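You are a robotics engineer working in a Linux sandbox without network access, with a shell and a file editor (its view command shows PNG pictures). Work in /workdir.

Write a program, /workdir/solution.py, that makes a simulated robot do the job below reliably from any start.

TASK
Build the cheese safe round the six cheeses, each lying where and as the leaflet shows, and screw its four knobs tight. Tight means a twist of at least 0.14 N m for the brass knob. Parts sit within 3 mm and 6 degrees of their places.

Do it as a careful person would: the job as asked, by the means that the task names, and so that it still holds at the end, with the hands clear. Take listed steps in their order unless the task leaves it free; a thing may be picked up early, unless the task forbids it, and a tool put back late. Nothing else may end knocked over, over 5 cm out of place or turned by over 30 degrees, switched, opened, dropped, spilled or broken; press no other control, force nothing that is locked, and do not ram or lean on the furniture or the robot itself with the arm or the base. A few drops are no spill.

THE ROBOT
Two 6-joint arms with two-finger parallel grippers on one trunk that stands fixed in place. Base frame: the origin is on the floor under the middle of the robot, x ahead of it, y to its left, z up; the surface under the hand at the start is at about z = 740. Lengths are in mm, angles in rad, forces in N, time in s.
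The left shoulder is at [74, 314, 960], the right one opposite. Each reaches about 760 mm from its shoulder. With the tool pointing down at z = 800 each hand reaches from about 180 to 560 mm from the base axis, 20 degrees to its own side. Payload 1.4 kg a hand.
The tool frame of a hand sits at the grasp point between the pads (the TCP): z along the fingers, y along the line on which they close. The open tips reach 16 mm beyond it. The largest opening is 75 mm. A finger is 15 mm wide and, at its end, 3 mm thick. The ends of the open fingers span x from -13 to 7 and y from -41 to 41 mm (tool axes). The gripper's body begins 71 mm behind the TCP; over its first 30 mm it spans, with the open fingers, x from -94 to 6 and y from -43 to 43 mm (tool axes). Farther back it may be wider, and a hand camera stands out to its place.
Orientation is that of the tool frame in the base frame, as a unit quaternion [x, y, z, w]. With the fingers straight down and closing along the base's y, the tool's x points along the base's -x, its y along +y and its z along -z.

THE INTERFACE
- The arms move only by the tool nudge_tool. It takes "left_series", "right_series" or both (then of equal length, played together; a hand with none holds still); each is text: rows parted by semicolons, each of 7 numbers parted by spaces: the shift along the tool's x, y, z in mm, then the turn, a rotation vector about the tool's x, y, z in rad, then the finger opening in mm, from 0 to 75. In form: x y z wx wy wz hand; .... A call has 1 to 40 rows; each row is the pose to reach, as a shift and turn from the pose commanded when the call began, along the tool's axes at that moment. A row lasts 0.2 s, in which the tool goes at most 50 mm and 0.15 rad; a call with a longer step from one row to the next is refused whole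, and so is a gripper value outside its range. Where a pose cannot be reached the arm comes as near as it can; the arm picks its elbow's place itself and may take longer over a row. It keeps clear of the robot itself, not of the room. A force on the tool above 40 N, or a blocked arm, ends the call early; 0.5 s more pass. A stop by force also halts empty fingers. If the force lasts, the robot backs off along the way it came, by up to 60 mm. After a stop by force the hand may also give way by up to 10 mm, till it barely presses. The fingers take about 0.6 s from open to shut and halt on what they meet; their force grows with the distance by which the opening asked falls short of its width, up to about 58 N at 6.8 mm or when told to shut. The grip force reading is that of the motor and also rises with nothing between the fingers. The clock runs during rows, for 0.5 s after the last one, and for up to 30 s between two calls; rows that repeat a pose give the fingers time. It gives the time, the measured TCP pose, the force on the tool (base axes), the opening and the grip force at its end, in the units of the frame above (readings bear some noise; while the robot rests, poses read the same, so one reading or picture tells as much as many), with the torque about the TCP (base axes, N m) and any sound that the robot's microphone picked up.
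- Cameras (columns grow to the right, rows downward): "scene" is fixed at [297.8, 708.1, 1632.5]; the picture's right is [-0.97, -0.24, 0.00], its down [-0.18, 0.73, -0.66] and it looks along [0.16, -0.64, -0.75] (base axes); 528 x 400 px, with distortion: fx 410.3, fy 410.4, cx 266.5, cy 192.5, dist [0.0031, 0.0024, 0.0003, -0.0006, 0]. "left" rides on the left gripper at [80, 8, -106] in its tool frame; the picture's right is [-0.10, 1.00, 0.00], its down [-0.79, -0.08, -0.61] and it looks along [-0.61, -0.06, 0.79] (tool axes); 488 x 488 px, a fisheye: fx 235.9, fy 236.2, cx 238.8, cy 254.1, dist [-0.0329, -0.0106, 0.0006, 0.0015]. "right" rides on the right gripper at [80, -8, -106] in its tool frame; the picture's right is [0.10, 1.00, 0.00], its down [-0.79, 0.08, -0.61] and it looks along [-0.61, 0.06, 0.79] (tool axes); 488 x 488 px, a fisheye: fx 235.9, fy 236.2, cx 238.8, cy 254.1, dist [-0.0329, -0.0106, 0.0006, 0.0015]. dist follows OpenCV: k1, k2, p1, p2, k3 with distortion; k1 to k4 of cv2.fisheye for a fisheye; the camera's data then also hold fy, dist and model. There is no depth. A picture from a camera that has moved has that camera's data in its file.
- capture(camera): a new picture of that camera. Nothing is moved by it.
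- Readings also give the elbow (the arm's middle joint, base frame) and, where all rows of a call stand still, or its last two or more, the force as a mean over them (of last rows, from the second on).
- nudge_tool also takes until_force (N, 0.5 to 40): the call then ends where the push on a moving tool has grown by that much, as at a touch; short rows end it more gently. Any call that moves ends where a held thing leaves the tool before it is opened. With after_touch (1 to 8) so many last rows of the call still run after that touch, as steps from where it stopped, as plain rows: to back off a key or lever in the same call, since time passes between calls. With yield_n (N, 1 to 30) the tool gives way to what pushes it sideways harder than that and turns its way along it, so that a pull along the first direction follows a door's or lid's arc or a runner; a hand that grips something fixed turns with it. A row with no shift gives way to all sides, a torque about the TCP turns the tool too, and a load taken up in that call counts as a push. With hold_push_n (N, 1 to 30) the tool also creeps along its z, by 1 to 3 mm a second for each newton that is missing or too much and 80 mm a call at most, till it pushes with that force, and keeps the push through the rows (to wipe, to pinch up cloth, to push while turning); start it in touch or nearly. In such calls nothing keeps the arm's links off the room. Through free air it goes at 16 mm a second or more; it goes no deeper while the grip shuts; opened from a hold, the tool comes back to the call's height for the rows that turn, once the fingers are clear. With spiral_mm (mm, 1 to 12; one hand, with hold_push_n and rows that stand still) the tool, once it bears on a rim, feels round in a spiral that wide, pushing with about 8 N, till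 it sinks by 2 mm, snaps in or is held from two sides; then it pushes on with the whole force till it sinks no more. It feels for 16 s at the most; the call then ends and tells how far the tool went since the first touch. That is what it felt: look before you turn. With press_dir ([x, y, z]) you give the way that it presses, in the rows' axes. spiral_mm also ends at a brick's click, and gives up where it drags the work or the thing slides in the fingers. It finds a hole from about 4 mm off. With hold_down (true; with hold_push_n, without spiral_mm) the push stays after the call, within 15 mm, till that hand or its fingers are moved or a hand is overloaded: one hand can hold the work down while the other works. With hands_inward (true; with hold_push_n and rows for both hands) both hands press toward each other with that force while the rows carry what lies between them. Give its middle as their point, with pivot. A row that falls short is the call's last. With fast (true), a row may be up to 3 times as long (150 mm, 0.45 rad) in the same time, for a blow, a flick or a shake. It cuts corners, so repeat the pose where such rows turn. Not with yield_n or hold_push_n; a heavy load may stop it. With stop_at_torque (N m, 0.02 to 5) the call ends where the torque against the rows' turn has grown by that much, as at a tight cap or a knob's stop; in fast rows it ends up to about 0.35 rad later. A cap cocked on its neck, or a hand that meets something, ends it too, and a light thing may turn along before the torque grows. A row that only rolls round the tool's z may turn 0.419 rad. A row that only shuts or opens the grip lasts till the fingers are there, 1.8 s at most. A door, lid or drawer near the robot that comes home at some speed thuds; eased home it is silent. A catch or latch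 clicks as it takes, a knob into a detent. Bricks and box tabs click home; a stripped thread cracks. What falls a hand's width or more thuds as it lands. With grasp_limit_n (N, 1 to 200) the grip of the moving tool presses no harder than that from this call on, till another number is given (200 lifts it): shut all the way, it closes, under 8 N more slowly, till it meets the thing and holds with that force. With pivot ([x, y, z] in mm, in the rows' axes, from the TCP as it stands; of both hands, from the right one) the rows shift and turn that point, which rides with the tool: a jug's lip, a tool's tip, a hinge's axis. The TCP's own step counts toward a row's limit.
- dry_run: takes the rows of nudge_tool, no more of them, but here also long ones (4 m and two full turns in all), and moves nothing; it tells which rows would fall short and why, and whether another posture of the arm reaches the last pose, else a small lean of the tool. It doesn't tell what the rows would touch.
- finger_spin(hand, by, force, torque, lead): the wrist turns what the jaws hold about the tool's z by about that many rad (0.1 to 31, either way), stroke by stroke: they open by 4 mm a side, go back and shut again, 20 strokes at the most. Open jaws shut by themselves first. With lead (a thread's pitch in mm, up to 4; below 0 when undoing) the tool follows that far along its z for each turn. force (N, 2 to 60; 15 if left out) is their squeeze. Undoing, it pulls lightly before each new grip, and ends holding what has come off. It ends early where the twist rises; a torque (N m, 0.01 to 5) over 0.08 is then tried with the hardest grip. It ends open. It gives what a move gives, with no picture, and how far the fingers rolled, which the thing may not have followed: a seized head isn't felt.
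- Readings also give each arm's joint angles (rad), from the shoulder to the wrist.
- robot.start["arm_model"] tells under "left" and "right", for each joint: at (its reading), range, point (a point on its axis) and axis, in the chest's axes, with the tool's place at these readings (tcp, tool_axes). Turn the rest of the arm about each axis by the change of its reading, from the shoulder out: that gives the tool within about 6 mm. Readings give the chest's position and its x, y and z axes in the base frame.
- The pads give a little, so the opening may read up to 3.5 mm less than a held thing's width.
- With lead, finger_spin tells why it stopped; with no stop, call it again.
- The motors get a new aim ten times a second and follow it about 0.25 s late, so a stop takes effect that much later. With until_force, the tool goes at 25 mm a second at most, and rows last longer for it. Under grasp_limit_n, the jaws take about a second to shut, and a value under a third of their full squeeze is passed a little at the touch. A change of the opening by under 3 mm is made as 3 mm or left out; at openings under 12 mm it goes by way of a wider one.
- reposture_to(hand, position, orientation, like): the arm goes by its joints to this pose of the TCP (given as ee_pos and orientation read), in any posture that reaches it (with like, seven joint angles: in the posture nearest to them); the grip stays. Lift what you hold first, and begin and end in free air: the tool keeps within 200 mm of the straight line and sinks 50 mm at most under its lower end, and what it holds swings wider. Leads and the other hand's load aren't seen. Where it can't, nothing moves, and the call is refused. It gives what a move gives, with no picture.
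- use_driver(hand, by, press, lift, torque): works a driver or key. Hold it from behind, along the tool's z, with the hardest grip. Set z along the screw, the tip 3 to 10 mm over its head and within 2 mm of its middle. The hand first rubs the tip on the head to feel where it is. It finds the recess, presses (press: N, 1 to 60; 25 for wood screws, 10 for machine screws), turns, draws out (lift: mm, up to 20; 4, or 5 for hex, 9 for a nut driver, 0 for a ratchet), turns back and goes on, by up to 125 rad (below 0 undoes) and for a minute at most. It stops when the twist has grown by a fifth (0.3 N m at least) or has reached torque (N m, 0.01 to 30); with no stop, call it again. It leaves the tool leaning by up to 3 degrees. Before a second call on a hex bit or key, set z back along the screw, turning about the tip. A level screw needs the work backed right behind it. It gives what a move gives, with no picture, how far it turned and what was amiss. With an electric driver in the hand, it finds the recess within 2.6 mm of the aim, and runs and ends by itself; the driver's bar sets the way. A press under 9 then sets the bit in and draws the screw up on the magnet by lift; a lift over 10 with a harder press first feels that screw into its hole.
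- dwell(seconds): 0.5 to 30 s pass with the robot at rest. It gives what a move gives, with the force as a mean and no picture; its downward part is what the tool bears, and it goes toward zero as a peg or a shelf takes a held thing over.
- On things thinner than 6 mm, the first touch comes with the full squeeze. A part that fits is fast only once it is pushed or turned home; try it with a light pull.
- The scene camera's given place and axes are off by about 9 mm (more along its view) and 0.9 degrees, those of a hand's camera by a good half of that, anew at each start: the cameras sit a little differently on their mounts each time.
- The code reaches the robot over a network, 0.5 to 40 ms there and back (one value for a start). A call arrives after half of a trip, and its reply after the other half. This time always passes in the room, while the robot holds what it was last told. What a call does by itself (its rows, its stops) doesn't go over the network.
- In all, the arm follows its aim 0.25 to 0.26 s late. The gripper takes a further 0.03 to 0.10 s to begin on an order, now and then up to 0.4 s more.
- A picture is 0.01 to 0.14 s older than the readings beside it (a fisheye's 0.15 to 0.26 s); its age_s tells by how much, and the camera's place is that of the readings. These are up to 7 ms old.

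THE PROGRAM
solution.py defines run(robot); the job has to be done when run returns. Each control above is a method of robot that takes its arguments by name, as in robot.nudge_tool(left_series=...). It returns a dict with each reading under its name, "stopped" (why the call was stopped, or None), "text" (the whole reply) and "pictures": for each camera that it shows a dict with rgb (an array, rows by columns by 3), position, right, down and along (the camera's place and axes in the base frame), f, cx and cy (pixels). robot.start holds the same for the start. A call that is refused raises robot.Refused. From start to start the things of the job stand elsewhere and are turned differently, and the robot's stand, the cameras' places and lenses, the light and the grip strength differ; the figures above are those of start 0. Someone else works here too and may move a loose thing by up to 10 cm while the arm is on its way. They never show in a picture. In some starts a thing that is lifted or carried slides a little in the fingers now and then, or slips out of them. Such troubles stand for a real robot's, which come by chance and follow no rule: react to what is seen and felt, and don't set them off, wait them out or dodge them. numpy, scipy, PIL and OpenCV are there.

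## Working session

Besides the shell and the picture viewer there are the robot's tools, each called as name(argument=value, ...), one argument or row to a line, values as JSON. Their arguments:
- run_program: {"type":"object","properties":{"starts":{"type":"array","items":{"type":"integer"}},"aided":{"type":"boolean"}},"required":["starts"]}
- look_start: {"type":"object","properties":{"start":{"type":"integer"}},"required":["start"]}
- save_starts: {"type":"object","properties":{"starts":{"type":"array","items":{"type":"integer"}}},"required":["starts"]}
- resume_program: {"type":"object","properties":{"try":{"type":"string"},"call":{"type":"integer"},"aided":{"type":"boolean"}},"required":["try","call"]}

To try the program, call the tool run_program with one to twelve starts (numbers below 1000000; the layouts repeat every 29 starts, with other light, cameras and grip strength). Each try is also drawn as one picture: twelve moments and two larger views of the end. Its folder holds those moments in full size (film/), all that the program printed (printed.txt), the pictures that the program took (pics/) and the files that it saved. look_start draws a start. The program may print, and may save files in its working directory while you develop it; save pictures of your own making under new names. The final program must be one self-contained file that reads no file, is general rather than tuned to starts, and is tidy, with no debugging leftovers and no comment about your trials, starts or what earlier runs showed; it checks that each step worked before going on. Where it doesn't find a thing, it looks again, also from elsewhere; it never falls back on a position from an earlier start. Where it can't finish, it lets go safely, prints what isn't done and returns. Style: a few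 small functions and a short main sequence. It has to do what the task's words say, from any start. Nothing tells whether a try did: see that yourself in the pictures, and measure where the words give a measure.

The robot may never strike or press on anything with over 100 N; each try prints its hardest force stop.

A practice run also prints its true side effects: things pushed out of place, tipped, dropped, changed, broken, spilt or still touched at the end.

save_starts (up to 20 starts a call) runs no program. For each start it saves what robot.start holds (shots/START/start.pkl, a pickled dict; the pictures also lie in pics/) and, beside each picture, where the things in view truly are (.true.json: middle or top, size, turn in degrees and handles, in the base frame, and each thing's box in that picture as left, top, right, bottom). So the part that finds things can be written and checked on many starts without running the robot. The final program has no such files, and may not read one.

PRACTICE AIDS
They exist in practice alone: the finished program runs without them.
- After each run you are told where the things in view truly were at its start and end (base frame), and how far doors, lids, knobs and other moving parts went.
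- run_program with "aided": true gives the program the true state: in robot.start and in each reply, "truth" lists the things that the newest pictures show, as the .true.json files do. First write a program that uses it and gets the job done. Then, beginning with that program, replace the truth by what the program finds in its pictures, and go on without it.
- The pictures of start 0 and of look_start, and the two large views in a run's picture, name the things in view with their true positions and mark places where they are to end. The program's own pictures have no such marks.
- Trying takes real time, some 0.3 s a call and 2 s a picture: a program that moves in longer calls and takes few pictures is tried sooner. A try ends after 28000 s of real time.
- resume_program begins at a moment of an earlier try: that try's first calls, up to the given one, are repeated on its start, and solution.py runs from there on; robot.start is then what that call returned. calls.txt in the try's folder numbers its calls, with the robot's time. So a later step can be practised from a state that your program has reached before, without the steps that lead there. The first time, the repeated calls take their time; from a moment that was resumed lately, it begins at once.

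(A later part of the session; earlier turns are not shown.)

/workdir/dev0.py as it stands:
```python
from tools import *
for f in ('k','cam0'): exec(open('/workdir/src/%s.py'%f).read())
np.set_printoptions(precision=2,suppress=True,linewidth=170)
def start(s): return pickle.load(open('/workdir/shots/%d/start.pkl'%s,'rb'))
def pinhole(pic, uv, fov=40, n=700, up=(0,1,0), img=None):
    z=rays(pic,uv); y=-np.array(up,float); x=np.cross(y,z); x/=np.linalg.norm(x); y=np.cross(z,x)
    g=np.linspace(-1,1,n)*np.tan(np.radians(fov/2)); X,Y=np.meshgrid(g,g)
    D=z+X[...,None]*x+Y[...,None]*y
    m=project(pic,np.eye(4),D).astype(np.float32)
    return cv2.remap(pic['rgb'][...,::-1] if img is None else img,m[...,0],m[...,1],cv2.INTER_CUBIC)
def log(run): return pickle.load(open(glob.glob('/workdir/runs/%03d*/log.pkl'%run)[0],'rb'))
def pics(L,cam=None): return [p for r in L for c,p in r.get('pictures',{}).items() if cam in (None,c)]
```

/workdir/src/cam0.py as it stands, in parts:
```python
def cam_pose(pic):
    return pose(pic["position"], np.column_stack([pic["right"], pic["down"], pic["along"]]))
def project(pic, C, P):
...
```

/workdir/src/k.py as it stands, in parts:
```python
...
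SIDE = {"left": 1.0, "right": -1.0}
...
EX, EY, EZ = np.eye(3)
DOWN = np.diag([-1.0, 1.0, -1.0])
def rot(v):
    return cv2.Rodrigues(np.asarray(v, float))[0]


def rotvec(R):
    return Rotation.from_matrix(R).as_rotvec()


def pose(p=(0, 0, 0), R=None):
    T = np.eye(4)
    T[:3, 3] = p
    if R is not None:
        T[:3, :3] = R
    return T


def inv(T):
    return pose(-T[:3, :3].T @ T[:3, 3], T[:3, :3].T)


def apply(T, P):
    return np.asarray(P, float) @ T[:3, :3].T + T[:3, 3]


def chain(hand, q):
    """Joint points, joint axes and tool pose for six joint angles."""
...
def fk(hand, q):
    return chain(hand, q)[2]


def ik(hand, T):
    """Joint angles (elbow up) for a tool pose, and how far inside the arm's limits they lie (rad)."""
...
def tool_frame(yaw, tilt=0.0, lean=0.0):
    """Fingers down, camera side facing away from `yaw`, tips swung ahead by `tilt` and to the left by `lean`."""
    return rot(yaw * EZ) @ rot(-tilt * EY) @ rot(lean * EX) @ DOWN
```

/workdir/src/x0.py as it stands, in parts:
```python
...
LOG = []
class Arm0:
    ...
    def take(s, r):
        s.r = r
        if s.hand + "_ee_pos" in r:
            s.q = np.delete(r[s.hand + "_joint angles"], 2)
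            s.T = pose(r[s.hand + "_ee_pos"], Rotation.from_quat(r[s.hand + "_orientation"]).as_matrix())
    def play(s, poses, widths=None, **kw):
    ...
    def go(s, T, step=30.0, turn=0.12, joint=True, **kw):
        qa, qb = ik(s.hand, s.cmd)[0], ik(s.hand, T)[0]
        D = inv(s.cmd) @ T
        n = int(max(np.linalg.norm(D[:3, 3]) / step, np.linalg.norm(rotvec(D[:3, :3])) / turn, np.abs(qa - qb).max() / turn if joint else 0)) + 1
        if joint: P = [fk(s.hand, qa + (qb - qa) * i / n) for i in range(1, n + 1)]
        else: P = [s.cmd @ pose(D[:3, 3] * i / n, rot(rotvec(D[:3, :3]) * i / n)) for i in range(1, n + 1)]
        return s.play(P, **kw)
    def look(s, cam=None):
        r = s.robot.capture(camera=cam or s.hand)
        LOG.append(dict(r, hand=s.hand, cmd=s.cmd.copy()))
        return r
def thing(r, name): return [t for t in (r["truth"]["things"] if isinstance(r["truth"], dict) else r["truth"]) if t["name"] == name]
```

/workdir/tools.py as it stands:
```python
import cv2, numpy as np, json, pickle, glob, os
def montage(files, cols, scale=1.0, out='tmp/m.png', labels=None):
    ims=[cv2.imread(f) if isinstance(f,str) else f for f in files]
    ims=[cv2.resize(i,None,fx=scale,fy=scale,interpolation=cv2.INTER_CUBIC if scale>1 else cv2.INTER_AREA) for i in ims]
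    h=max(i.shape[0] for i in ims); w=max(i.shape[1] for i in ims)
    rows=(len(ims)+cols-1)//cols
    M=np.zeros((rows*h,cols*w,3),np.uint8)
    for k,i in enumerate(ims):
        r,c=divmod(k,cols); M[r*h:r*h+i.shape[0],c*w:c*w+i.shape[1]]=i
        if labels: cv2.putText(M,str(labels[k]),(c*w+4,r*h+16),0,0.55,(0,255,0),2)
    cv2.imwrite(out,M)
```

run_program(
  starts=[5],
  aided=true,
)

```text
start 5: the program ran to its end; ended at 21 s after 12 calls; force stops 0; side effects: none; picture: runs/010_start5/film.png
truly, at the start (base frame, mm): marble base middle [611.0, 11.0, 752.0], turned -173.0 degrees; grooved post middle [327.0, 410.0, 820.0], turned 92.0 degrees; grooved post middle [329.0, 360.0, 820.0], turned 92.0 degrees; grooved post middle [331.0, 310.0, 820.0], turned 92.0 degrees; grooved post middle [333.0, 260.0, 820.0], turned 92.0 degrees; short gauze panel middle [550.0, 313.0, 800.0], turned -94.0 degrees; short gauze panel middle [588.0, 311.0, 800.0], turned -94.0 degrees; long gauze panel middle [626.0, 309.0, 800.0], turned -94.0 degrees; long gauze panel middle [664.0, 306.0, 800.0], turned -94.0 degrees; slatted shelf middle [328.0, -374.0, 768.0], turned -92.0 degrees; wooden roof middle [522.0, -396.0, 758.0], turned -98.0 degrees; round white cheese middle [293.0, 51.0, 757.0], turned -46.0 degrees; pyramid cheese middle [362.0, -236.0, 759.0], turned -39.0 degrees; round yellow cheese middle [552.0, -198.0, 753.0], turned -53.0 degrees; heart cheese middle [442.0, -185.0, 752.0], turned 78.0 degrees; log cheese middle [313.0, -53.0, 754.0], turned 52.0 degrees
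truly, at the end (base frame, mm): marble base middle [612.0, 36.0, 752.0], turned -175.0 degrees; grooved post middle [327.0, 410.0, 820.0], turned 92.0 degrees; grooved post middle [329.0, 360.0, 820.0], turned 92.0 degrees; grooved post middle [331.0, 310.0, 820.0], turned 92.0 degrees; grooved post middle [333.0, 260.0, 820.0], turned 92.0 degrees; short gauze panel middle [550.0, 313.0, 800.0], turned -94.0 degrees; short gauze panel middle [588.0, 311.0, 800.0], turned -94.0 degrees; long gauze panel middle [626.0, 309.0, 800.0], turned -94.0 degrees; long gauze panel middle [664.0, 306.0, 800.0], turned -94.0 degrees; slatted shelf middle [328.0, -374.0, 768.0], turned -92.0 degrees; wooden roof middle [522.0, -396.0, 758.0], turned -98.0 degrees; round white cheese middle [293.0, 51.0, 757.0], turned -46.0 degrees; pyramid cheese middle [362.0, -236.0, 759.0], turned -39.0 degrees; round yellow cheese middle [552.0, -198.0, 753.0], turned -53.0 degrees; heart cheese middle [442.0, -185.0, 752.0], turned 78.0 degrees; log cheese middle [313.0, -53.0, 754.0], turned 52.0 degrees
[600.1, -89.1, 769.5] [600. -80. 768.] [-1.0, -4.0, 0.0] None [0.426, 1.082, 0.0, 1.096, 0.41, 1.843, 0.344]
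[599.5, -86.9, 769.4] [600. -66. 768.] [-2.5, -7.1, 3.0] None [0.445, 1.11, 0.0, 1.04, 0.459, 1.902, 0.347]
[599.3, -84.6, 769.4] [600. -52. 768.] [-2.2, -11.1, 3.0] None [0.463, 1.145, 0.0, 0.967, 0.524, 1.955, 0.353]
[598.9, -82.7, 769.5] [600. -38. 768.] [-1.1, -14.3, 2.9] None [0.48, 1.187, 0.0, 0.887, 0.592, 2.007, 0.358]
[597.8, -70.2, 769.5] [600. -24. 768.] [-4.8, -13.6, 4.5] None [0.504, 1.236, 0.0, 0.785, 0.66, 2.028, 0.379]
[596.5, -57.7, 770.1] [600. -10. 768.] [-3.9, -13.4, 5.2] None [0.527, 1.293, 0.0, 0.667, 0.737, 2.044, 0.396]
[595.8, -55.5, 770.9] [600.   4. 768.] [-2.6, -16.4, 5.4] None [0.541, 1.37, 0.0, 0.508, 0.846, 2.082, 0.398]
```

```bash
cd /workdir; cat > src/e1.py <<'E'
def run(robot):
    t0=time.time()
    rng=np.random.default_rng(1)
    base=np.array(thing(robot.start,"marble base")[0]["centre"])
    arms={h:Arm0(robot,h) for h in SIDE}
    LOG.append(robot.start)
    home={h:pose((260,SIDE[h]*430,1000),tool_frame(0,0.3)) for h in SIDE}
    for h in SIDE: arms[h].go(home[h])
    for h in SIDE:
        H=arms[h]; n=0; views=[]
        while len(views)<22:
            p=np.array([rng.uniform(280,620),rng.uniform(-60,400)*SIDE[h],rng.uniform(945,1020)])
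            az=np.arctan2(p[1]-300*SIDE[h],p[0]-60)
            R=tool_frame(az+rng.uniform(-1.6,1.6)*(len(views)%2),rng.uniform(-.1,.6),rng.uniform(-.3,.3))
            T=pose(p,R)
            if ik(h,T)[1]<0.1: continue
            c=apply(T,(80,0,-106)); d=base-c
            if d@R@(-.61,0,.79)/np.linalg.norm(d)<0.72 or d@R@(-.79,0,-.61)>0: continue
            views.append(T)
        while views:
            k=int(np.argmin([np.abs(ik(h,T)[0]-H.q).max() for T in views])); T=views.pop(k)
            H.go(T,joint=True); H.look()
        # small steps of single joints, there and back
        q0=ik(h,pose((400,100*SIDE[h],960),tool_frame(-SIDE[h]*.4,.15)))[0]
        for sg in (1,-1):
            H.go(fk(h,q0+sg*0.08)); H.go(fk(h,q0)); H.look()
        for w in (50,25,0,75):
            H.width=w; H.play([H.cmd]*3); H.look()
        H.go(home[h])
    H.look("scene")
    pickle.dump(LOG,open("log.pkl","wb"))
    print(t0,time.time())
E
cat src/k.py src/x0.py src/e1.py > solution.py
```

```text
(no output)
```

run_program(
  starts=[4,8,17,19],
  aided=true,
)

```text
start 4: the program ran to its end; ended at 104 s after 121 calls; force stops 0; side effects: none; picture: runs/011_start4/film.png
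truly, at the start (base frame, mm): marble base middle [536.0, -66.0, 752.0], turned -101.0 degrees; grooved post middle [313.0, 281.0, 820.0], turned 94.0 degrees; grooved post middle [317.0, 231.0, 820.0], turned 94.0 degrees; grooved post middle [321.0, 181.0, 820.0], turned 94.0 degrees; grooved post middle [324.0, 131.0, 820.0], turned 94.0 degrees; short gauze panel middle [427.0, 208.0, 800.0], turned -88.0 degrees; short gauze panel middle [465.0, 209.0, 800.0], turned -88.0 degrees; long gauze panel middle [503.0, 211.0, 800.0], turned -88.0 degrees; long gauze panel middle [541.0, 212.0, 800.0], turned -88.0 degrees; slatted shelf middle [271.0, -498.0, 768.0], turned -85.0 degrees; wooden roof middle [469.0, -409.0, 758.0], turned 102.0 degrees; round white cheese middle [226.0, -122.0, 757.0], turned 34.0 degrees; pyramid cheese middle [304.0, -183.0, 759.0], turned -97.0 degrees; round yellow cheese middle [232.0, -304.0, 753.0], turned -138.0 degrees; heart cheese middle [230.0, 48.0, 752.0], turned 86.0 degrees; log cheese middle [448.0, 419.0, 754.0], turned -39.0 degrees
truly, at the end (base frame, mm): marble base middle [536.0, -66.0, 752.0], turned -101.0 degrees; grooved post middle [313.0, 281.0, 820.0], turned 94.0 degrees; grooved post middle [317.0, 231.0, 820.0], turned 94.0 degrees; grooved post middle [321.0, 181.0, 820.0], turned 94.0 degrees; grooved post middle [324.0, 131.0, 820.0], turned 94.0 degrees; short gauze panel middle [427.0, 208.0, 800.0], turned -88.0 degrees; short gauze panel middle [465.0, 209.0, 800.0], turned -88.0 degrees; long gauze panel middle [503.0, 211.0, 800.0], turned -88.0 degrees; long gauze panel middle [541.0, 212.0, 800.0], turned -88.0 degrees; slatted shelf middle [271.0, -498.0, 768.0], turned -85.0 degrees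; wooden roof middle [469.0, -409.0, 758.0], turned 102.0 degrees; round white cheese middle [226.0, -122.0, 757.0], turned 34.0 degrees; pyramid cheese middle [304.0, -183.0, 759.0], turned -97.0 degrees; round yellow cheese middle [232.0, -304.0, 753.0], turned -138.0 degrees; heart cheese middle [230.0, 48.0, 752.0], turned 86.0 degrees; log cheese middle [448.0, 419.0, 754.0], turned -39.0 degrees
1798896532.3750587 1798896627.2081492

start 8: the program ran to its end; ended at 100 s after 121 calls; force stops 0; side effects: none; picture: runs/011_start8/film.png
truly, at the start (base frame, mm): marble base middle [489.0, -76.0, 752.0], turned -89.0 degrees; grooved post middle [318.0, 302.0, 820.0], turned 99.0 degrees; grooved post middle [326.0, 252.0, 820.0], turned 99.0 degrees; grooved post middle [334.0, 203.0, 820.0], turned 99.0 degrees; grooved post middle [342.0, 154.0, 820.0], turned 99.0 degrees; short gauze panel middle [448.0, 201.0, 800.0], turned -103.0 degrees; short gauze panel middle [485.0, 192.0, 800.0], turned -103.0 degrees; long gauze panel middle [522.0, 184.0, 800.0], turned -103.0 degrees; long gauze panel middle [559.0, 175.0, 800.0], turned -103.0 degrees; slatted shelf middle [271.0, -467.0, 768.0], turned -82.0 degrees; wooden roof middle [465.0, -390.0, 758.0], turned -81.0 degrees; round white cheese middle [236.0, -65.0, 757.0], turned 138.0 degrees; pyramid cheese middle [346.0, -184.0, 759.0], turned -124.0 degrees; round yellow cheese middle [264.0, -206.0, 753.0], turned -42.0 degrees; heart cheese middle [233.0, -318.0, 752.0], turned -71.0 degrees; log cheese middle [268.0, 57.0, 754.0], turned -128.0 degrees
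truly, at the end (base frame, mm): marble base middle [489.0, -76.0, 752.0], turned -89.0 degrees; grooved post middle [318.0, 302.0, 820.0], turned 99.0 degrees; grooved post middle [326.0, 252.0, 820.0], turned 99.0 degrees; grooved post middle [334.0, 203.0, 820.0], turned 99.0 degrees; grooved post middle [342.0, 154.0, 820.0], turned 99.0 degrees; short gauze panel middle [448.0, 201.0, 800.0], turned -103.0 degrees; short gauze panel middle [485.0, 192.0, 800.0], turned -103.0 degrees; long gauze panel middle [522.0, 184.0, 800.0], turned -103.0 degrees; long gauze panel middle [559.0, 175.0, 800.0], turned -103.0 degrees; slatted shelf middle [271.0, -467.0, 768.0], turned -82.0 degrees; wooden roof middle [465.0, -390.0, 758.0], turned -81.0 degrees; round white cheese middle [236.0, -65.0, 757.0], turned 138.0 degrees; pyramid cheese middle [346.0, -184.0, 759.0], turned -124.0 degrees; round yellow cheese middle [264.0, -206.0, 753.0], turned -42.0 degrees; heart cheese middle [233.0, -318.0, 752.0], turned -71.0 degrees; log cheese middle [268.0, 57.0, 754.0], turned -128.0 degrees
1798896532.4289522 1798896625.4099772

start 17: the program ran to its end; ended at 104 s after 121 calls; force stops 0; side effects: none; picture: runs/011_start17/film.png
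truly, at the start (base frame, mm): marble base middle [534.0, -32.0, 752.0], turned -92.0 degrees; grooved post middle [375.0, 410.0, 820.0], turned 90.0 degrees; grooved post middle [375.0, 360.0, 820.0], turned 90.0 degrees; grooved post middle [375.0, 310.0, 820.0], turned 90.0 degrees; grooved post middle [375.0, 260.0, 820.0], turned 90.0 degrees; short gauze panel middle [483.0, 263.0, 800.0], turned -92.0 degrees; short gauze panel middle [521.0, 261.0, 800.0], turned -92.0 degrees; long gauze panel middle [559.0, 260.0, 800.0], turned -92.0 degrees; long gauze panel middle [597.0, 258.0, 800.0], turned -92.0 degrees; slatted shelf middle [330.0, -318.0, 768.0], turned -82.0 degrees; wooden roof middle [517.0, -298.0, 758.0], turned -88.0 degrees; round white cheese middle [279.0, 280.0, 757.0], turned 4.0 degrees; pyramid cheese middle [330.0, -153.0, 759.0], turned 29.0 degrees; round yellow cheese middle [268.0, 51.0, 753.0], turned -115.0 degrees; heart cheese middle [324.0, -61.0, 752.0], turned 180.0 degrees; log cheese middle [701.0, 96.0, 754.0], turned -47.0 degrees
truly, at the end (base frame, mm): marble base middle [534.0, -32.0, 752.0], turned -92.0 degrees; grooved post middle [375.0, 410.0, 820.0], turned 90.0 degrees; grooved post middle [375.0, 360.0, 820.0], turned 90.0 degrees; grooved post middle [375.0, 310.0, 820.0], turned 90.0 degrees; grooved post middle [375.0, 260.0, 820.0], turned 90.0 degrees; short gauze panel middle [483.0, 263.0, 800.0], turned -92.0 degrees; short gauze panel middle [521.0, 261.0, 800.0], turned -92.0 degrees; long gauze panel middle [559.0, 260.0, 800.0], turned -92.0 degrees; long gauze panel middle [597.0, 258.0, 800.0], turned -92.0 degrees; slatted shelf middle [330.0, -318.0, 768.0], turned -82.0 degrees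; wooden roof middle [517.0, -298.0, 758.0], turned -88.0 degrees; round white cheese middle [279.0, 280.0, 757.0], turned 4.0 degrees; pyramid cheese middle [330.0, -153.0, 759.0], turned 29.0 degrees; round yellow cheese middle [268.0, 51.0, 753.0], turned -115.0 degrees; heart cheese middle [324.0, -61.0, 752.0], turned 180.0 degrees; log cheese middle [701.0, 96.0, 754.0], turned -47.0 degrees
1798896532.4099813 1798896627.8232443

start 19: the program ran to its end; ended at 105 s after 121 calls; force stops 0; side effects: none; picture: runs/011_start19/film.png
truly, at the start (base frame, mm): marble base middle [530.0, -65.0, 752.0], turned -176.0 degrees; grooved post middle [351.0, 297.0, 820.0], turned 76.0 degrees; grooved post middle [338.0, 248.0, 820.0], turned 76.0 degrees; grooved post middle [326.0, 200.0, 820.0], turned 76.0 degrees; grooved post middle [313.0, 151.0, 820.0], turned 76.0 degrees; short gauze panel middle [462.0, 173.0, 800.0], turned -96.0 degrees; short gauze panel middle [500.0, 170.0, 800.0], turned -96.0 degrees; long gauze panel middle [537.0, 166.0, 800.0], turned -96.0 degrees; long gauze panel middle [575.0, 162.0, 800.0], turned -96.0 degrees; slatted shelf middle [263.0, -383.0, 768.0], turned -94.0 degrees; wooden roof middle [507.0, -434.0, 758.0], turned -87.0 degrees; round white cheese middle [218.0, -48.0, 757.0], turned 6.0 degrees; pyramid cheese middle [224.0, -201.0, 759.0], turned 147.0 degrees; round yellow cheese middle [375.0, -228.0, 753.0], turned -144.0 degrees; heart cheese middle [299.0, -224.0, 752.0], turned 174.0 degrees; log cheese middle [309.0, 81.0, 754.0], turned 96.0 degrees
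truly, at the end (base frame, mm): marble base middle [530.0, -65.0, 752.0], turned -176.0 degrees; grooved post middle [351.0, 297.0, 820.0], turned 76.0 degrees; grooved post middle [338.0, 248.0, 820.0], turned 76.0 degrees; grooved post middle [326.0, 200.0, 820.0], turned 76.0 degrees; grooved post middle [313.0, 151.0, 820.0], turned 76.0 degrees; short gauze panel middle [462.0, 173.0, 800.0], turned -96.0 degrees; short gauze panel middle [500.0, 170.0, 800.0], turned -96.0 degrees; long gauze panel middle [537.0, 166.0, 800.0], turned -96.0 degrees; long gauze panel middle [575.0, 162.0, 800.0], turned -96.0 degrees; slatted shelf middle [263.0, -383.0, 768.0], turned -94.0 degrees; wooden roof middle [507.0, -434.0, 758.0], turned -87.0 degrees; round white cheese middle [218.0, -48.0, 757.0], turned 6.0 degrees; pyramid cheese middle [224.0, -201.0, 759.0], turned 147.0 degrees; round yellow cheese middle [375.0, -228.0, 753.0], turned -144.0 degrees; heart cheese middle [299.0, -224.0, 752.0], turned 174.0 degrees; log cheese middle [309.0, 81.0, 754.0], turned 96.0 degrees
1798896530.8177106 1798896626.4907131
```

```bash
ls /workdir/runs; ps aux | head -20
```

```text
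002_start1
004_start2
005_start2
006_start4
007_start4
008_start4
009_start4
010_start5
011_start17
011_start19
011_start4
011_start8
USER       PID %CPU %MEM    VSZ   RSS TTY      STAT START   TIME COMMAND
root         1  0.2  0.3  68912 16280 ?        S<Ll 11:01   0:21 /process_api --firecracker-init --addr 0.0.0.0:2024 --max-ws-buffer-size 32768 --block-local-connections --log-vsock-port 5002 --control-vsock-port 5001 --listen-vsock-port 2024 --tcp-readiness-only --auth-required
root         2  0.0  0.0      0     0 ?        S    11:01   0:00 [kthreadd]
root         3  0.0  0.0      0     0 ?        S    11:01   0:00 [pool_workqueue_release]
root         4  0.0  0.0      0     0 ?        I<   11:01   0:00 [kworker/R-rcu_gp]
root         5  0.0  0.0      0     0 ?        I<   11:01   0:00 [kworker/R-sync_wq]
root         6  0.0  0.0      0     0 ?        I<   11:01   0:00 [kworker/R-kvfree_rcu_reclaim]
root         7  0.0  0.0      0     0 ?        I<   11:01   0:00 [kworker/R-slub_flushwq]
root         8  0.0  0.0      0     0 ?        I<   11:01   0:00 [kworker/R-netns]
root        10  0.0  0.0      0     0 ?        I<   11:01   0:00 [kworker/0:0H-kblockd]
root        13  0.0  0.0      0     0 ?        I<   11:01   0:00 [kworker/R-mm_percpu_wq]
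root        14  0.0  0.0      0     0 ?        S    11:01   0:00 [ksoftirqd/0]
root        15  0.0  0.0      0     0 ?        I    11:01   0:00 [rcu_preempt]
root        16  0.0  0.0      0     0 ?        S    11:01   0:00 [rcu_exp_par_gp_kthread_worker/0]
root        17  0.0  0.0      0     0 ?        S    11:01   0:00 [rcu_exp_gp_kthread_worker]
root        18  0.0  0.0      0     0 ?        S    11:01   0:00 [migration/0]
root        19  0.0  0.0      0     0 ?        I<   11:01   0:00 [kworker/R-vmap_drain]
root        20  0.0  0.0      0     0 ?        I<   11:01   0:00 [kworker/R-vmap_drain_helpers]
root        21  0.0  0.0      0     0 ?        S    11:01   0:00 [cpuhp/0]
root        22  0.0  0.0      0     0 ?        S    11:01   0:00 [cpuhp/1]
```

```bash
cd /workdir; cat > ba.py <<'E'
from dev0 import *
import scipy.sparse as sp, scipy.sparse.linalg as spl, itertools, sys
def views(path):
    L=pickle.load(open(path,'rb')); V=[]; last=None; hist={'left':[], 'right':[]}
    for r in L:
        if 'left_ee_pos' in r:
            last=r
            for h in SIDE: hist[h].append(np.delete(r[h+'_joint angles'],2))
        if 'left_ee_pos' not in r:
            for h,p in r['pictures'].items():
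                if h=='scene': continue
                V.append(dict(pic=p,hand=h,q=np.delete(last[h+'_joint angles'],2),C0=cam_pose(p),cmd=r['cmd'],hist=list(hist[h]),w=last[h+'_width'],T=pose(last[h+'_ee_pos'],Rotation.from_quat(last[h+'_orientation']).as_matrix())))
    return V
sift=cv2.SIFT_create(2500,contrastThreshold=0.015)
def grip_mask(rgb):
    g=cv2.GaussianBlur(rgb,(0,0),1).astype(int)
    dark=((g.max(2)<95)&(g.max(2)-g.min(2)<22)).astype(np.uint8)
    dark[:190]=0; dark[370:,150:340]=1
    n,l=cv2.connectedComponents(cv2.morphologyEx(dark,cv2.MORPH_OPEN,np.ones((3,3))))
    m=(l==l[450,244])
    yy,xx=np.mgrid[:488,:488]; m|=np.hypot(xx-239,yy-254)>246
    return cv2.dilate(m.astype(np.uint8),np.ones((9,9)))==0
def feats(v):
    p=v['pic']; C=v['C0']; ok=grip_mask(p['rgb'])
    g=cv2.cvtColor(p['rgb'],cv2.COLOR_RGB2GRAY)
    # stereographic chart about a fixed forward-down direction
    n=1000; s=np.linspace(-1,1,n); X,Y=np.meshgrid(s,s); k=1.25
    def dirs(X,Y):
        X=X*k;Y=Y*k; r2=X*X+Y*Y
        return np.stack([2*X,2*Y,1-r2],-1)/(1+r2)[...,None]@ (rot(-0.5*EY)@DOWN).T
    D=dirs(X,Y)@C[:3,:3]; m=project(p,np.eye(4),D).astype(np.float32); m[D[...,2]<0.3]=-10
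    im=cv2.remap(g,m[...,0],m[...,1],cv2.INTER_CUBIC); mk=cv2.remap(ok.astype(np.uint8),m[...,0],m[...,1],cv2.INTER_NEAREST)
    kp,de=sift.detectAndCompute(im,mk)
    xy=(np.array([q.pt for q in kp])-0.25)/(n-1)*2-1
    v['b']=dirs(xy[:,0],xy[:,1])@C[:3,:3]; v['d']=np.sqrt(de/de.sum(1,keepdims=True))
def pair(a,b,key='C0',tol=0.12):
    S=a['d']@b['d'].T; j=S.argmax(1); i=np.arange(len(j)); best=S[i,j]; back=S.argmax(0); S[i,j]=0
    ok=(back[j]==i)&((1-best)<0.6*(1-S.max(1)))&(best>0.85); i,j=i[ok],j[ok]
    Ca,Cb=a[key],b[key]; t=Cb[:3,3]-Ca[:3,3]
    da,db=a['b'][i]@Ca[:3,:3].T,b['b'][j]@Cb[:3,:3].T
    nn=np.cross(t,da); e=np.abs((nn*db).sum(1))/np.linalg.norm(nn,axis=1)
    ok=e<tol; i,j=i[ok],j[ok]
    if len(i)<15: return i[:0],j[:0]
    if key=='C0':
        E,m=cv2.findEssentialMat(a['b'][i,:2]/a['b'][i,2:],b['b'][j,:2]/b['b'][j,2:],np.eye(3),cv2.RANSAC,.999,0.004)
        if m is None or m.sum()<15: return i[:0],j[:0]
        i,j=i[m[:,0]>0],j[m[:,0]>0]
    return i,j
def tracks(V,key,tol):
    par={}
    def f(x):
        while par.setdefault(x,x)!=x: par[x]=par[par[x]]; x=par[x]
        return x
    for a,b in itertools.combinations(range(len(V)),2):
        if np.linalg.norm(V[a]['C0'][:3,3]-V[b]['C0'][:3,3])<15 and key=='C0': continue
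        for i,j in zip(*pair(V[a],V[b],key,tol)): par[f((a,i))]=f((b,j))
    T={}
    for x in list(par): T.setdefault(f(x),[]).append(x)
    return [t for t in T.values() if len(t)>=3 and len(set(a for a,_ in t))==len(t)]
def skew(v):
    S=np.zeros(v.shape[:-1]+(3,3)); S[...,0,1]=-v[...,2];S[...,0,2]=v[...,1];S[...,1,2]=-v[...,0]
    return S-np.swapaxes(S,-1,-2)
def bundle(V,T,key,scales):
    ci=np.array([a for t in T for a,_ in t]); pi=np.array([k for k,t in enumerate(T) for _ in t]); B=np.array([V[a]['b'][i] for t in T for a,i in t])
    C=np.array([v[key] for v in V]); n=len(V); m=len(T)
    D=np.einsum('nij,nj->ni',C[ci,:3,:3],B); M=np.eye(3)-D[:,:,None]*D[:,None]
    A=np.zeros((m,3,3));np.add.at(A,pi,M); y=np.zeros((m,3));np.add.at(y,pi,np.einsum('nij,nj->ni',M,C[ci,:3,3]))
    g=np.zeros((m,3)); np.add.at(g,pi,C[ci,:3,3]+D*500); g/=np.bincount(pi)[:,None]
    X=np.linalg.solve(A+1e-3*np.eye(3),(y+1e-3*g)[...,None])[...,0]
    for sc in scales:
        d=X[pi]-C[ci,:3,3]; r=np.linalg.norm(d,axis=1); u=d/r[:,None]; D=np.einsum('nij,nj->ni',C[ci,:3,:3],B)
        e=(u-D)*236; en=np.linalg.norm(e,axis=1); w=1/np.sqrt(1+(en/sc)**2)/0.3
        Jx=(np.eye(3)-u[:,:,None]*u[:,None])*(236/r*w)[:,None,None]; Jr=skew(D)*(236*w)[:,None,None]
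        Jc=np.concatenate([-Jx,Jr],2); e=e*w[:,None]
        Hx=np.zeros((m,3,3));np.add.at(Hx,pi,np.swapaxes(Jx,1,2)@Jx); Hx+=np.eye(3)*2e-5; Hi=np.linalg.inv(Hx)
        gx=np.zeros((m,3));np.add.at(gx,pi,np.einsum('nij,ni->nj',Jx,e))
        Hc=np.zeros((n,6,6));np.add.at(Hc,ci,np.swapaxes(Jc,1,2)@Jc); gc=np.zeros((n,6));np.add.at(gc,ci,np.einsum('nij,ni->nj',Jc,e))
        W=sp.bsr_matrix((np.swapaxes(Jx,1,2)@Jc,ci,np.r_[0,np.cumsum(np.bincount(pi))]),shape=(3*m,6*n)).tocsr()
        HI=sp.bsr_matrix((Hi,np.arange(m),np.arange(m+1))).tocsr()
        S=sp.block_diag(Hc).toarray()-(W.T@HI@W).toarray(); gg=gc.ravel()-W.T@(HI@gx.ravel())
        pw=np.tile([1/15.**2]*3+[1/.08**2]*3,n); pe=np.array([np.r_[c[:3,3]-v['C0'][:3,3],rotvec(c[:3,:3]@v['C0'][:3,:3].T)] for c,v in zip(C,V)]).ravel()
        cov=np.linalg.inv(S+np.diag(pw)); dc=-cov@(gg+pw*pe); X-=(HI@(gx.ravel()+W@dc)).reshape(-1,3)
        for c,x in zip(C,dc.reshape(-1,6)): c[:3,3]+=x[:3]; c[:3,:3]=rot(x[3:])@c[:3,:3]
    for k,(c,v) in enumerate(zip(C,V)): v['C']=c; v['n']=int(((ci==k)&(en<1)).sum())
    print('obs',len(en),'median',np.median(en),'inl',(en<1).mean(),'per view',[v['n'] for v in V])
    good=np.bincount(pi,en<0.7)>=4
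    return X[good],S
if __name__=='__main__':
  for path in sys.argv[1:]:
    V=views(path+'/log.pkl')
    for v in V: feats(v)
    bundle(V,tracks(V,'C0',0.15),'C0',[20,20,10,10,5,5,3,2,2,1,1,1,1])
    X,S=bundle(V,tracks(V,'C',0.006),'C',[2,1,1,.5,.5,.5,.5])
    for v in V: del v['d'],v['b']
    pickle.dump((V,X,S),open(path+'/ba.pkl','wb'))
E
time python3 ba.py runs/011_start4 runs/011_start8 runs/011_start17 runs/011_start19
```

```text
obs 19032 median 0.2914074694088268 inl 0.862494745691467 per view [165, 216, 266, 201, 237, 238, 243, 328, 152, 292, 279, 239, 176, 222, 208, 156, 177, 81, 273, 245, 208, 242, 261, 233, 316, 343, 345, 284, 324, 311, 276, 294, 503, 182, 142, 445, 327, 272, 425, 402, 346, 410, 408, 396, 398, 162, 179, 102, 249, 288, 451, 435, 504, 521, 554, 483]
obs 22462 median 0.25700634078224815 inl 0.8595405573858071 per view [177, 225, 274, 215, 257, 271, 267, 337, 159, 317, 288, 269, 187, 249, 231, 171, 190, 81, 303, 240, 217, 258, 418, 378, 608, 649, 646, 591, 332, 317, 285, 309, 535, 185, 150, 446, 347, 278, 427, 392, 339, 411, 422, 404, 410, 164, 179, 102, 253, 283, 554, 531, 677, 716, 741, 645]
obs 19053 median 0.28770116712969424 inl 0.8672125124652286 per view [184, 201, 260, 242, 206, 240, 287, 359, 335, 201, 269, 276, 263, 254, 310, 267, 271, 165, 214, 160, 84, 170, 257, 230, 305, 317, 327, 253, 232, 435, 440, 421, 382, 377, 480, 234, 180, 173, 351, 363, 350, 190, 374, 348, 357, 200, 201, 168, 183, 238, 466, 436, 489, 527, 527, 494]
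obs 22458 median 0.25909923810557567 inl 0.8572891619912726 per view [198, 218, 285, 254, 221, 256, 282, 361, 353, 216, 269, 299, 269, 272, 315, 283, 277, 181, 215, 161, 88, 183, 396, 376, 512, 526, 509, 464, 255, 468, 455, 441, 379, 385, 481, 235, 191, 182, 378, 380, 346, 199, 384, 342, 362, 205, 201, 174, 184, 249, 572, 553, 686, 796, 800, 731]
obs 18922 median 0.298485848884073 inl 0.8612197442130853 per view [207, 257, 266, 266, 270, 216, 231, 302, 135, 262, 118, 248, 224, 253, 219, 195, 119, 246, 188, 197, 281, 384, 218, 235, 239, 243, 277, 245, 177, 145, 165, 240, 194, 275, 554, 423, 165, 424, 291, 388, 312, 375, 480, 447, 397, 455, 288, 273, 348, 272, 426, 440, 415, 458, 470, 458]
obs 22545 median 0.27008142130836366 inl 0.8571745398092704 per view [217, 263, 296, 286, 270, 235, 246, 310, 146, 284, 130, 259, 240, 254, 236, 207, 116, 253, 194, 206, 289, 374, 406, 419, 418, 482, 522, 506, 180, 136, 176, 247, 197, 283, 555, 435, 178, 438, 309, 417, 342, 398, 500, 470, 394, 468, 303, 280, 359, 286, 520, 575, 670, 712, 750, 683]
obs 18563 median 0.2938590635440158 inl 0.866077681409255 per view [158, 208, 243, 204, 219, 201, 216, 262, 122, 287, 157, 210, 224, 265, 154, 175, 95, 212, 166, 209, 244, 343, 229, 215, 240, 267, 275, 242, 335, 334, 339, 430, 405, 385, 391, 342, 334, 298, 188, 164, 448, 503, 150, 322, 284, 311, 238, 182, 226, 277, 499, 524, 519, 544, 555, 508]
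obs 22164 median 0.26884991654032087 inl 0.8606749684172532 per view [170, 225, 262, 228, 237, 209, 224, 295, 133, 306, 176, 238, 236, 273, 172, 177, 88, 226, 166, 230, 263, 385, 378, 370, 406, 448, 500, 470, 369, 355, 349, 458, 427, 418, 427, 376, 356, 314, 191, 178, 475, 499, 166, 360, 305, 331, 258, 189, 244, 289, 636, 672, 665, 768, 802, 708]
real	4m13.883s
user	6m34.618s
sys	0m20.353s
```

```bash
cd /workdir; cat > fitarm.py <<'E'
from dev0 import *
from scipy.optimize import least_squares
import sys
def torque(hand,q):
    P,A,T=chain(hand,q)
    pts=[(1,1.24,(P[1]+P[2])/2),(2,.85,P[2]*.5+P[3]*.5),(3,.46,(P[3]+P[4])/2),(4,.35,apply(T,(-44,0,-150))),(5,.6,apply(T,(-40,0,-90)))]
    return np.array([sum(m*9.81*np.cross(p-P[i],-EZ)@A[i]/1000 for k,m,p in pts if k>=i) for i in range(6)])
def se3(x): return pose(x[:3],rot(x[3:6]))
def load(d):
    V,X,S=pickle.load(open(d+'/ba.pkl','rb'))
    for v in V:
        v['tau']=torque(v['hand'],v['q']); v['M']=inv(fk(v['hand'],v['q']))@v['C0']
        dirn=np.zeros(6)
        for a,b in zip(v['hist'][:-1],v['hist'][1:]): dirn=np.clip(dirn+(b-a)/0.01,-1,1)
        v['dir']=dirn
    for h in SIDE:
        Ms=np.array([v['M'] for v in V if v['hand']==h]); M=pose(Ms[:,:3,3].mean(0),Rotation.from_matrix(Ms[:,:3,:3]).mean().as_matrix())
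        for v in V:
            if v['hand']==h: v['M']=M
    return V,X
if __name__=='__main__':
 for d in sys.argv[1:]:
  V,X=load(d)
  for mode in ('off','off+c','off+c+b','off+c+b+s'):
    def model(x,v):
        p=x[7:37] if v['hand']=='left' else x[37:67]
        q=v['q']+p[:6]+(p[12:18]*v['tau'] if '+c' in mode else 0)+(p[18:24]*v['dir'] if '+b' in mode else 0)+(p[24:30]*np.tanh(v['tau']/0.1) if '+s' in mode else 0)
        return fk(v['hand'],q)@v['M']@se3(p[6:12])
    def world(x,C):
        C=C.copy(); C[:3,3]=(C[:3,3]-(400,0,1000))*(1+x[6]); C=se3(x)@C; C[:3,3]+=(400,0,1000); return C
    def res(x):
        o=[]
        for v in V:
            A,B=model(x,v),world(x,v['C']); o.append(np.r_[B[:3,3]-A[:3,3],rotvec(B[:3,:3]@A[:3,:3].T)*400])
        pr=np.r_[[0]*7,([1/.03]*6+[1/4]*3+[1/.01]*3+[1/.03]*6+[1/.02]*12)*2]
        return np.r_[np.ravel(o),x*pr*.5]
    s=least_squares(res,np.zeros(67),x_scale='jac',loss='soft_l1',max_nfev=12); e=s.fun[:6*len(V)].reshape(-1,6)
    print(d,mode,'rms mm',e[:,:3].std(0),'deg',np.degrees(e[:,3:].std(0)/400))
    if mode in('off+c+b+s',):
      for p in (s.x[7:37],s.x[37:]): print('  off',np.degrees(p[:6]),'cam',p[6:9],np.degrees(p[9:12]),'\n    comp',np.degrees(p[12:18]),'back',np.degrees(p[18:24]),'sign',np.degrees(p[24:]))
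E
export OMP_NUM_THREADS=1; time python3 fitarm.py runs/011_start4 runs/011_start8 > tmp/o1 & python3 fitarm.py runs/011_start17 runs/011_start19 >tmp/o2; wait; cat tmp/o1 tmp/o2
```

```text
runs/011_start4 off rms mm [0.96 1.12 0.94] deg [0.26 0.26 0.24]
runs/011_start4 off+c rms mm [1.08 1.19 0.98] deg [0.22 0.22 0.23]
runs/011_start4 off+c+b rms mm [1.12 0.95 0.77] deg [0.2  0.17 0.18]
runs/011_start4 off+c+b+s rms mm [1.09 1.38 1.16] deg [0.34 0.25 0.2 ]
  off [ 0.17 -0.11 -0.04  0.05 -0.06  0.33] cam [-4.45 -0.41 -3.74] [-0.44 -0.15 -0.23] 
    comp [-0.    0.02 -0.    0.53  0.27  0.5 ] back [-0.15 -0.11 -0.03 -0.03 -0.25 -0.11] sign [ 0.   -0.11 -0.04  0.17 -0.39  3.02]
  off [-0.83  0.18  0.35  0.84  0.95  2.88] cam [7.71 5.56 7.11] [ 0.48 -1.38  0.76] 
    comp [-0.   -0.    0.06 -0.69 -0.38 -0.39] back [-0.11 -0.13 -0.09 -0.06 -0.12 -0.16] sign [-0.    0.18  0.35  0.52 -0.16 -3.51]
runs/011_start8 off rms mm [1.57 2.35 1.22] deg [0.48 0.38 0.54]
runs/011_start8 off+c rms mm [1.66 2.27 1.19] deg [0.39 0.33 0.52]
runs/011_start8 off+c+b rms mm [2.   1.96 1.6 ] deg [0.3  0.29 0.31]
runs/011_start8 off+c+b+s rms mm [1.93 1.78 1.56] deg [0.3  0.29 0.31]
  off [ 0.06  0.01 -0.28  0.17 -0.58  3.76] cam [-3.88  5.59  1.57] [-0.12  0.76 -0.74] 
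    comp [-0.    0.05 -0.07  0.29 -0.65  0.18] back [-0.17 -0.12 -0.04 -0.12 -0.22 -0.25] sign [-0.    0.01 -0.28  0.12  0.19  0.83]
  off [ 0.16 -0.55  0.07  0.07  0.27  0.03] cam [3.13 0.26 6.93] [-0.31 -0.22 -0.24] 
    comp [0.   0.02 0.01 0.4  1.18 0.37] back [-0.55  0.03 -0.03 -0.19 -0.49 -0.45] sign [ 0.   -0.54  0.07  0.33  0.17  2.29]
runs/011_start17 off rms mm [2.11 2.04 1.81] deg [0.37 0.4  0.36]
runs/011_start17 off+c rms mm [1.72 1.14 1.44] deg [0.26 0.31 0.35]
runs/011_start17 off+c+b rms mm [1.34 0.72 1.03] deg [0.22 0.21 0.24]
runs/011_start17 off+c+b+s rms mm [1.03 0.68 0.71] deg [0.2  0.19 0.22]
  off [ 0.73 -0.05  0.02  0.42  1.82 -0.67] cam [ -3.97  -1.2  -12.73] [ 0.22 -0.33  0.66] 
    comp [-0.    0.06  0.01  0.35 -0.16  0.3 ] back [-0.21 -0.1  -0.07 -0.18 -0.17 -0.12] sign [ 0.   -0.05  0.02  0.11  0.38  1.81]
  off [ 0.76  0.22 -0.16  0.28  2.02  2.49] cam [ 1.85 -0.43 -0.12] [-0.58 -1.35  1.13] 
    comp [-0.    0.06 -0.05 -0.08 -0.46  0.46] back [-0.2  -0.08 -0.07 -0.13 -0.19 -0.13] sign [-0.    0.22 -0.16  0.22  0.39  3.4 ]
runs/011_start19 off rms mm [2.39 2.52 1.74] deg [0.65 0.55 0.72]
runs/011_start19 off+c rms mm [2.5  2.51 1.61] deg [0.5  0.44 0.72]
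runs/011_start19 off+c+b rms mm [2.26 1.4  1.55] deg [0.46 0.38 0.39]
runs/011_start19 off+c+b+s rms mm [2.35 1.37 1.63] deg [0.43 0.38 0.36]
  off [-0.03  0.08  0.05  1.2  -1.39  0.33] cam [-5.08  1.36  2.01] [-0.53  0.72  0.03] 
    comp [ 0.    0.01 -0.01  0.31  3.01  0.23] back [-0.29 -0.12 -0.18 -0.01 -0.3  -0.16] sign [-0.    0.08  0.05  0.56 -0.34  1.17]
  off [-0.25 -0.52  0.31  1.43 -0.05 -1.92] cam [1.45 3.89 9.19] [-0.62  0.81 -1.86] 
    comp [-0.    0.1   0.04  0.37  1.18  0.56] back [-0.67 -0.19 -0.18 -0.18 -0.65 -0.53] sign [-0.   -0.51  0.31  0.51  0.04  6.13]
real	1m12.141s
user	1m10.578s
sys	0m0.266s
```

```bash
cd /workdir; cat > fit2.py <<'E'
from fitarm import *
def jac(hand,q,p):
    P,A,T=chain(hand,q); return np.vstack([np.cross(A,p-P).T,A.T])
def fit(d,feat,prior,noise=np.radians([.05,.05,.05,.1,.1,.1]),show=False):
    V,X=load(d); S=pickle.load(open(d+'/ba.pkl','rb'))[2]; n=len(V)
    cov0=np.linalg.inv(S+np.diag(np.tile([1/15.**2]*3+[1/.08**2]*3,n)))*4
    F=[feat(v) for v in V]; k=F[0].shape[1]; m=6+k
    x=np.zeros(7+2*m); pr=np.r_[[30]*3,[.1]*3,.03,([4]*3+[.008]*3+list(prior))*2]
    for it in range(4):
        J=np.zeros((6*n,len(x))); e=np.zeros(6*n); cov=cov0.copy(); JJ=[]
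        for i,v in enumerate(V):
            o=7+(m if v['hand']=='right' else 0); q=v['q']+F[i]@x[o+6:o+m]
            A=fk(v['hand'],q)@v['M']@se3(x[o:o+6])
            C=v['C'].copy(); C[:3,3]=(C[:3,3]-(400,0,1000))*(1+x[6]); C=se3(x)@C; c=C[:3,3].copy(); C[:3,3]+=(400,0,1000)
            s=slice(6*i,6*i+6); e[s]=np.r_[C[:3,3]-A[:3,3],rotvec(C[:3,:3]@A[:3,:3].T)]
            Jq=jac(v['hand'],q,A[:3,3]); JJ.append(Jq)
            J[s,o+6:o+m]=Jq@F[i]; J[6*i:6*i+3,o:o+3]=A[:3,:3]; J[6*i+3:6*i+6,o+3:o+6]=A[:3,:3]
            J[s,:6]=-np.eye(6); J[6*i:6*i+3,3:6]=np.cross(np.eye(3),c).T*-1; J[6*i:6*i+3,6]=-c
            cov[s,s]+=Jq*noise**2@Jq.T+np.diag([.1**2]*3+[1e-4**2]*3)
        W=np.linalg.inv(cov); H=J.T@W@J+np.diag(pr**-2.); x+=np.linalg.solve(H,J.T@W@e-x/pr**2)
    chi=e@W@e/len(e); we=(W@e).reshape(-1,6)
    dq=np.array([noise**2*(Jq.T@w) for Jq,w in zip(JJ,we)])
    return V,x,m,chi,dq,F,np.sqrt(np.diag(np.linalg.inv(H))),e.reshape(-1,6)
if __name__=='__main__':
    d=sys.argv[1]
    V,x,m,chi,dq,F,sd,e=fit(d,lambda v:np.eye(6),[.05]*6,np.radians([.3,.2,.2,.5,.5,.5]))
    print(chi,x[:7]); 
    for o in (7,7+m): print(x[o:o+3],np.degrees(x[o+3:o+m]))
    for v,r in zip(V,dq):
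        if v['hand']==sys.argv[2]: print(np.degrees(r),'dir',v['dir'].round().astype(int),'tau',v['tau'][1:],'q',v['q'].round(1))
E
export OMP_NUM_THREADS=1; python3 fit2.py runs/011_start19 right
```

```text
2.6927640672795214 [  9.18  -1.34 -16.35  -0.01   0.03   0.03   0.1 ]
[-4.72 -2.06  1.92] [ 0.01  0.24  0.32 -0.23  0.51  0.43  0.8  -1.23  1.06]
[ 4.37 -5.19  8.56] [-0.04  0.04 -0.27 -0.79  0.58 -0.63  2.02 -0.14 -4.48]
[-1.09 -0.53  0.4   0.62  0.45 -0.68] dir [ 1  1 -1 -1 -1  1] tau [ 7.88  4.93  0.41  0.08 -0.  ] q [ 0.1  0.4  1.3  1.1  1.4 -0.1]
[ 0.34  0.77 -0.38 -0.05 -0.58 -1.52] dir [-1 -1  1 -1  1  1] tau [ 6.44  5.05  0.54  0.02 -0.  ] q [0.1 0.2 1.5 1.  1.5 0.3]
[-0.91  0.07 -0.54  0.11 -1.73  1.02] dir [ 1 -1  1 -1  1 -1] tau [ 6.21  5.01  0.48 -0.12  0.  ] q [0.2 0.2 1.7 0.9 1.8 0.1]
[-0.59  0.72 -0.44 -0.05 -0.19  0.17] dir [ 1 -1  1 -1  1  0] tau [ 4.09  5.14  0.6  -0.12  0.  ] q [ 0.5 -0.1  1.9  0.9  1.8  0.1]
[-0.75 -0.79  0.39 -0.42  1.12 -0.46] dir [ 1  1 -1  1 -1  1] tau [ 5.12  4.94  0.4  -0.03  0.  ] q [0.6 0.  1.8 1.  1.6 0.2]
[ 0.8   0.05 -0.43  0.32  1.23  1.65] dir [-1 -1  1 -1 -1 -1] tau [ 4.74  4.93  0.4   0.05 -0.  ] q [ 0.4 -0.   1.9  1.   1.5 -0. ]
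[ 0.82 -0.24  0.51 -0.36  0.76 -0.14] dir [-1  1 -1  1 -1 -1] tau [ 5.09  4.9   0.36  0.1  -0.  ] q [ 0.2  0.   1.8  1.   1.4 -0.1]
[-0.7  -0.06 -0.49  1.39  1.22  0.25] dir [ 1 -1  1 -1 -1 -1] tau [ 4.99  4.96  0.48  0.17 -0.01] q [ 0.3  0.   2.   0.8  1.2 -0.2]
[-1.11 -0.92  1.02  0.76 -0.8  -0.68] dir [ 1  1 -1 -1  1  1] tau [ 5.83  5.09  0.6   0.12 -0.  ] q [ 0.4  0.1  1.9  0.7  1.3 -0.1]
[-0.82 -0.26  0.16 -0.98 -2.24  0.04] dir [ 1 -1  1  1  1  1] tau [ 5.16  4.9   0.39 -0.1   0.  ] q [ 0.7  0.   1.9  0.9  1.8 -0.1]
[ 0.5  -0.05  0.87 -1.41  2.04  0.46] dir [-1  1 -1  1 -1 -1] tau [ 5.91  4.67  0.17  0.11 -0.  ] q [ 0.6  0.2  1.5  1.3  1.3 -0.1]
[ 0.31 -0.2   0.06  0.12  0.09  0.29] dir [ 1  1 -1 -1 -1 -1] tau [ 7.69  4.66  0.12  0.12 -0.01] q [ 0.8  0.4  1.4  1.3  1.3 -0.2]
[ 0.88  0.51 -0.31  0.85 -0.64 -0.37] dir [-1 -1  0 -1  1  1] tau [ 7.38  5.    0.49  0.01 -0.  ] q [ 0.5  0.3  1.4  1.1  1.5 -0. ]
[-0.01 -0.24  0.17 -1.41 -0.38  0.15] dir [ 0  1 -1  1  1  1] tau [ 7.67  4.61  0.1  -0.02  0.  ] q [0.5 0.4 1.3 1.4 1.6 0. ]
[-0.26 -0.02 -0.16 -0.03  0.59  0.16] dir [ 1  1 -1  1 -1 -1] tau [ 8.56  4.58  0.1   0.07 -0.  ] q [ 0.9  0.6  1.1  1.4  1.4 -0.1]
[ 0.68 -0.13  0.2   0.81 -0.17 -0.71] dir [-1  1 -1 -1  0  1] tau [ 9.28  4.86  0.45  0.07 -0.01] q [0.7 0.6 0.9 1.2 1.4 0.3]
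[ 0.51  0.49 -0.24 -0.29 -1.31 -0.69] dir [-1 -1  1 -1  1  1] tau [ 7.38  4.86  0.37 -0.14  0.  ] q [0.6 0.3 1.3 1.2 1.9 0.6]
[ 0.88  0.09  0.28 -0.1   0.98  0.99] dir [-1  1 -1  1 -1 -1] tau [ 9.39  4.73  0.41  0.09 -0.  ] q [-0.   0.7  0.8  1.3  1.4 -0.1]
[-0.45  0.41 -0.84 -0.3   0.48  1.34] dir [ 1 -1  1  1 -1 -1] tau [ 4.56  4.54  0.01  0.2  -0.  ] q [ 0.4  0.   1.7  1.4  1.1 -1. ]
[ 0.91 -0.37  0.15  0.87  0.47  0.58] dir [-1  1 -1 -1 -1 -1] tau [6.8  4.78 0.24 0.21 0.  ] q [ 0.   0.3  1.6  1.1  1.1 -1.4]
[-0.93 -0.14 -0.27  0.13 -1.32 -0.83] dir [ 1 -1  1 -1  1  1] tau [ 5.64  4.86  0.34 -0.06  0.01] q [ 0.8  0.1  1.8  1.   1.7 -0.7]
[ 0.35 -0.28  0.27  0.08 -0.3  -1.67] dir [-1 -1  1 -1  1  1] tau [ 2.62  5.2   0.68 -0.1  -0.01] q [ 0.4 -0.4  2.1  0.9  1.8  0.9]
[0.7  0.61 0.45 0.32 0.42 0.34] dir [-1 -1 -1 -1 -1 -1] tau [ 8.4   4.71  0.17 -0.01  0.  ] q [0.5 0.5 1.2 1.2 1.6 0.1]
[-0.47 -0.17 -0.62 -0.28 -0.26 -0.25] dir [1 1 1 1 1 1] tau [ 8.35  4.72  0.19 -0.01 -0.  ] q [0.5 0.5 1.3 1.2 1.6 0.1]
[ 0.18  0.18 -0.06 -0.16 -0.    0.15] dir [1 1 1 1 1 1] tau [ 8.36  4.72  0.18 -0.01 -0.  ] q [0.5 0.5 1.3 1.2 1.6 0.1]
[ 0.05  0.17 -0.05 -0.17 -0.01  0.09] dir [1 1 1 1 1 1] tau [ 8.36  4.72  0.18 -0.01  0.  ] q [0.5 0.5 1.3 1.2 1.6 0.1]
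[ 0.05  0.17 -0.05 -0.16  0.04  0.09] dir [1 1 1 1 1 1] tau [ 8.36  4.72  0.18 -0.01  0.  ] q [0.5 0.5 1.3 1.2 1.6 0.1]
[ 0.11  0.17 -0.07 -0.15  0.05  0.09] dir [1 1 1 1 1 1] tau [ 8.36  4.72  0.18 -0.01  0.  ] q [0.5 0.5 1.3 1.2 1.6 0.1]
```

```bash
cd /workdir; python3 - <<'E'
s=open('src/x0.py').read()
s=s.replace("return s.play(P, **kw)","return s.play(P+[P[-1]]*3, **kw)")
open('src/x0.py','w').write(s)
s=open('src/e1.py').read()
s=s.replace("len(views)<22","len(views)<24").replace("rng.uniform(-1.6,1.6)*(len(views)%2)","(rng.choice([-1,1])*rng.uniform(.9,1.9) if len(views)%2 else rng.uniform(-.5,.5))").replace("<0.72 or d@R@(-.79,0,-.61)>0","<0.5").replace("rng.uniform(945,1020)","rng.uniform(945,1000)").replace("(50,25,0,75)","(40,0,75)")
open('src/e1.py','w').write(s)
E
cat src/k.py src/x0.py src/e1.py > solution.py
```

```text
(no output)
```

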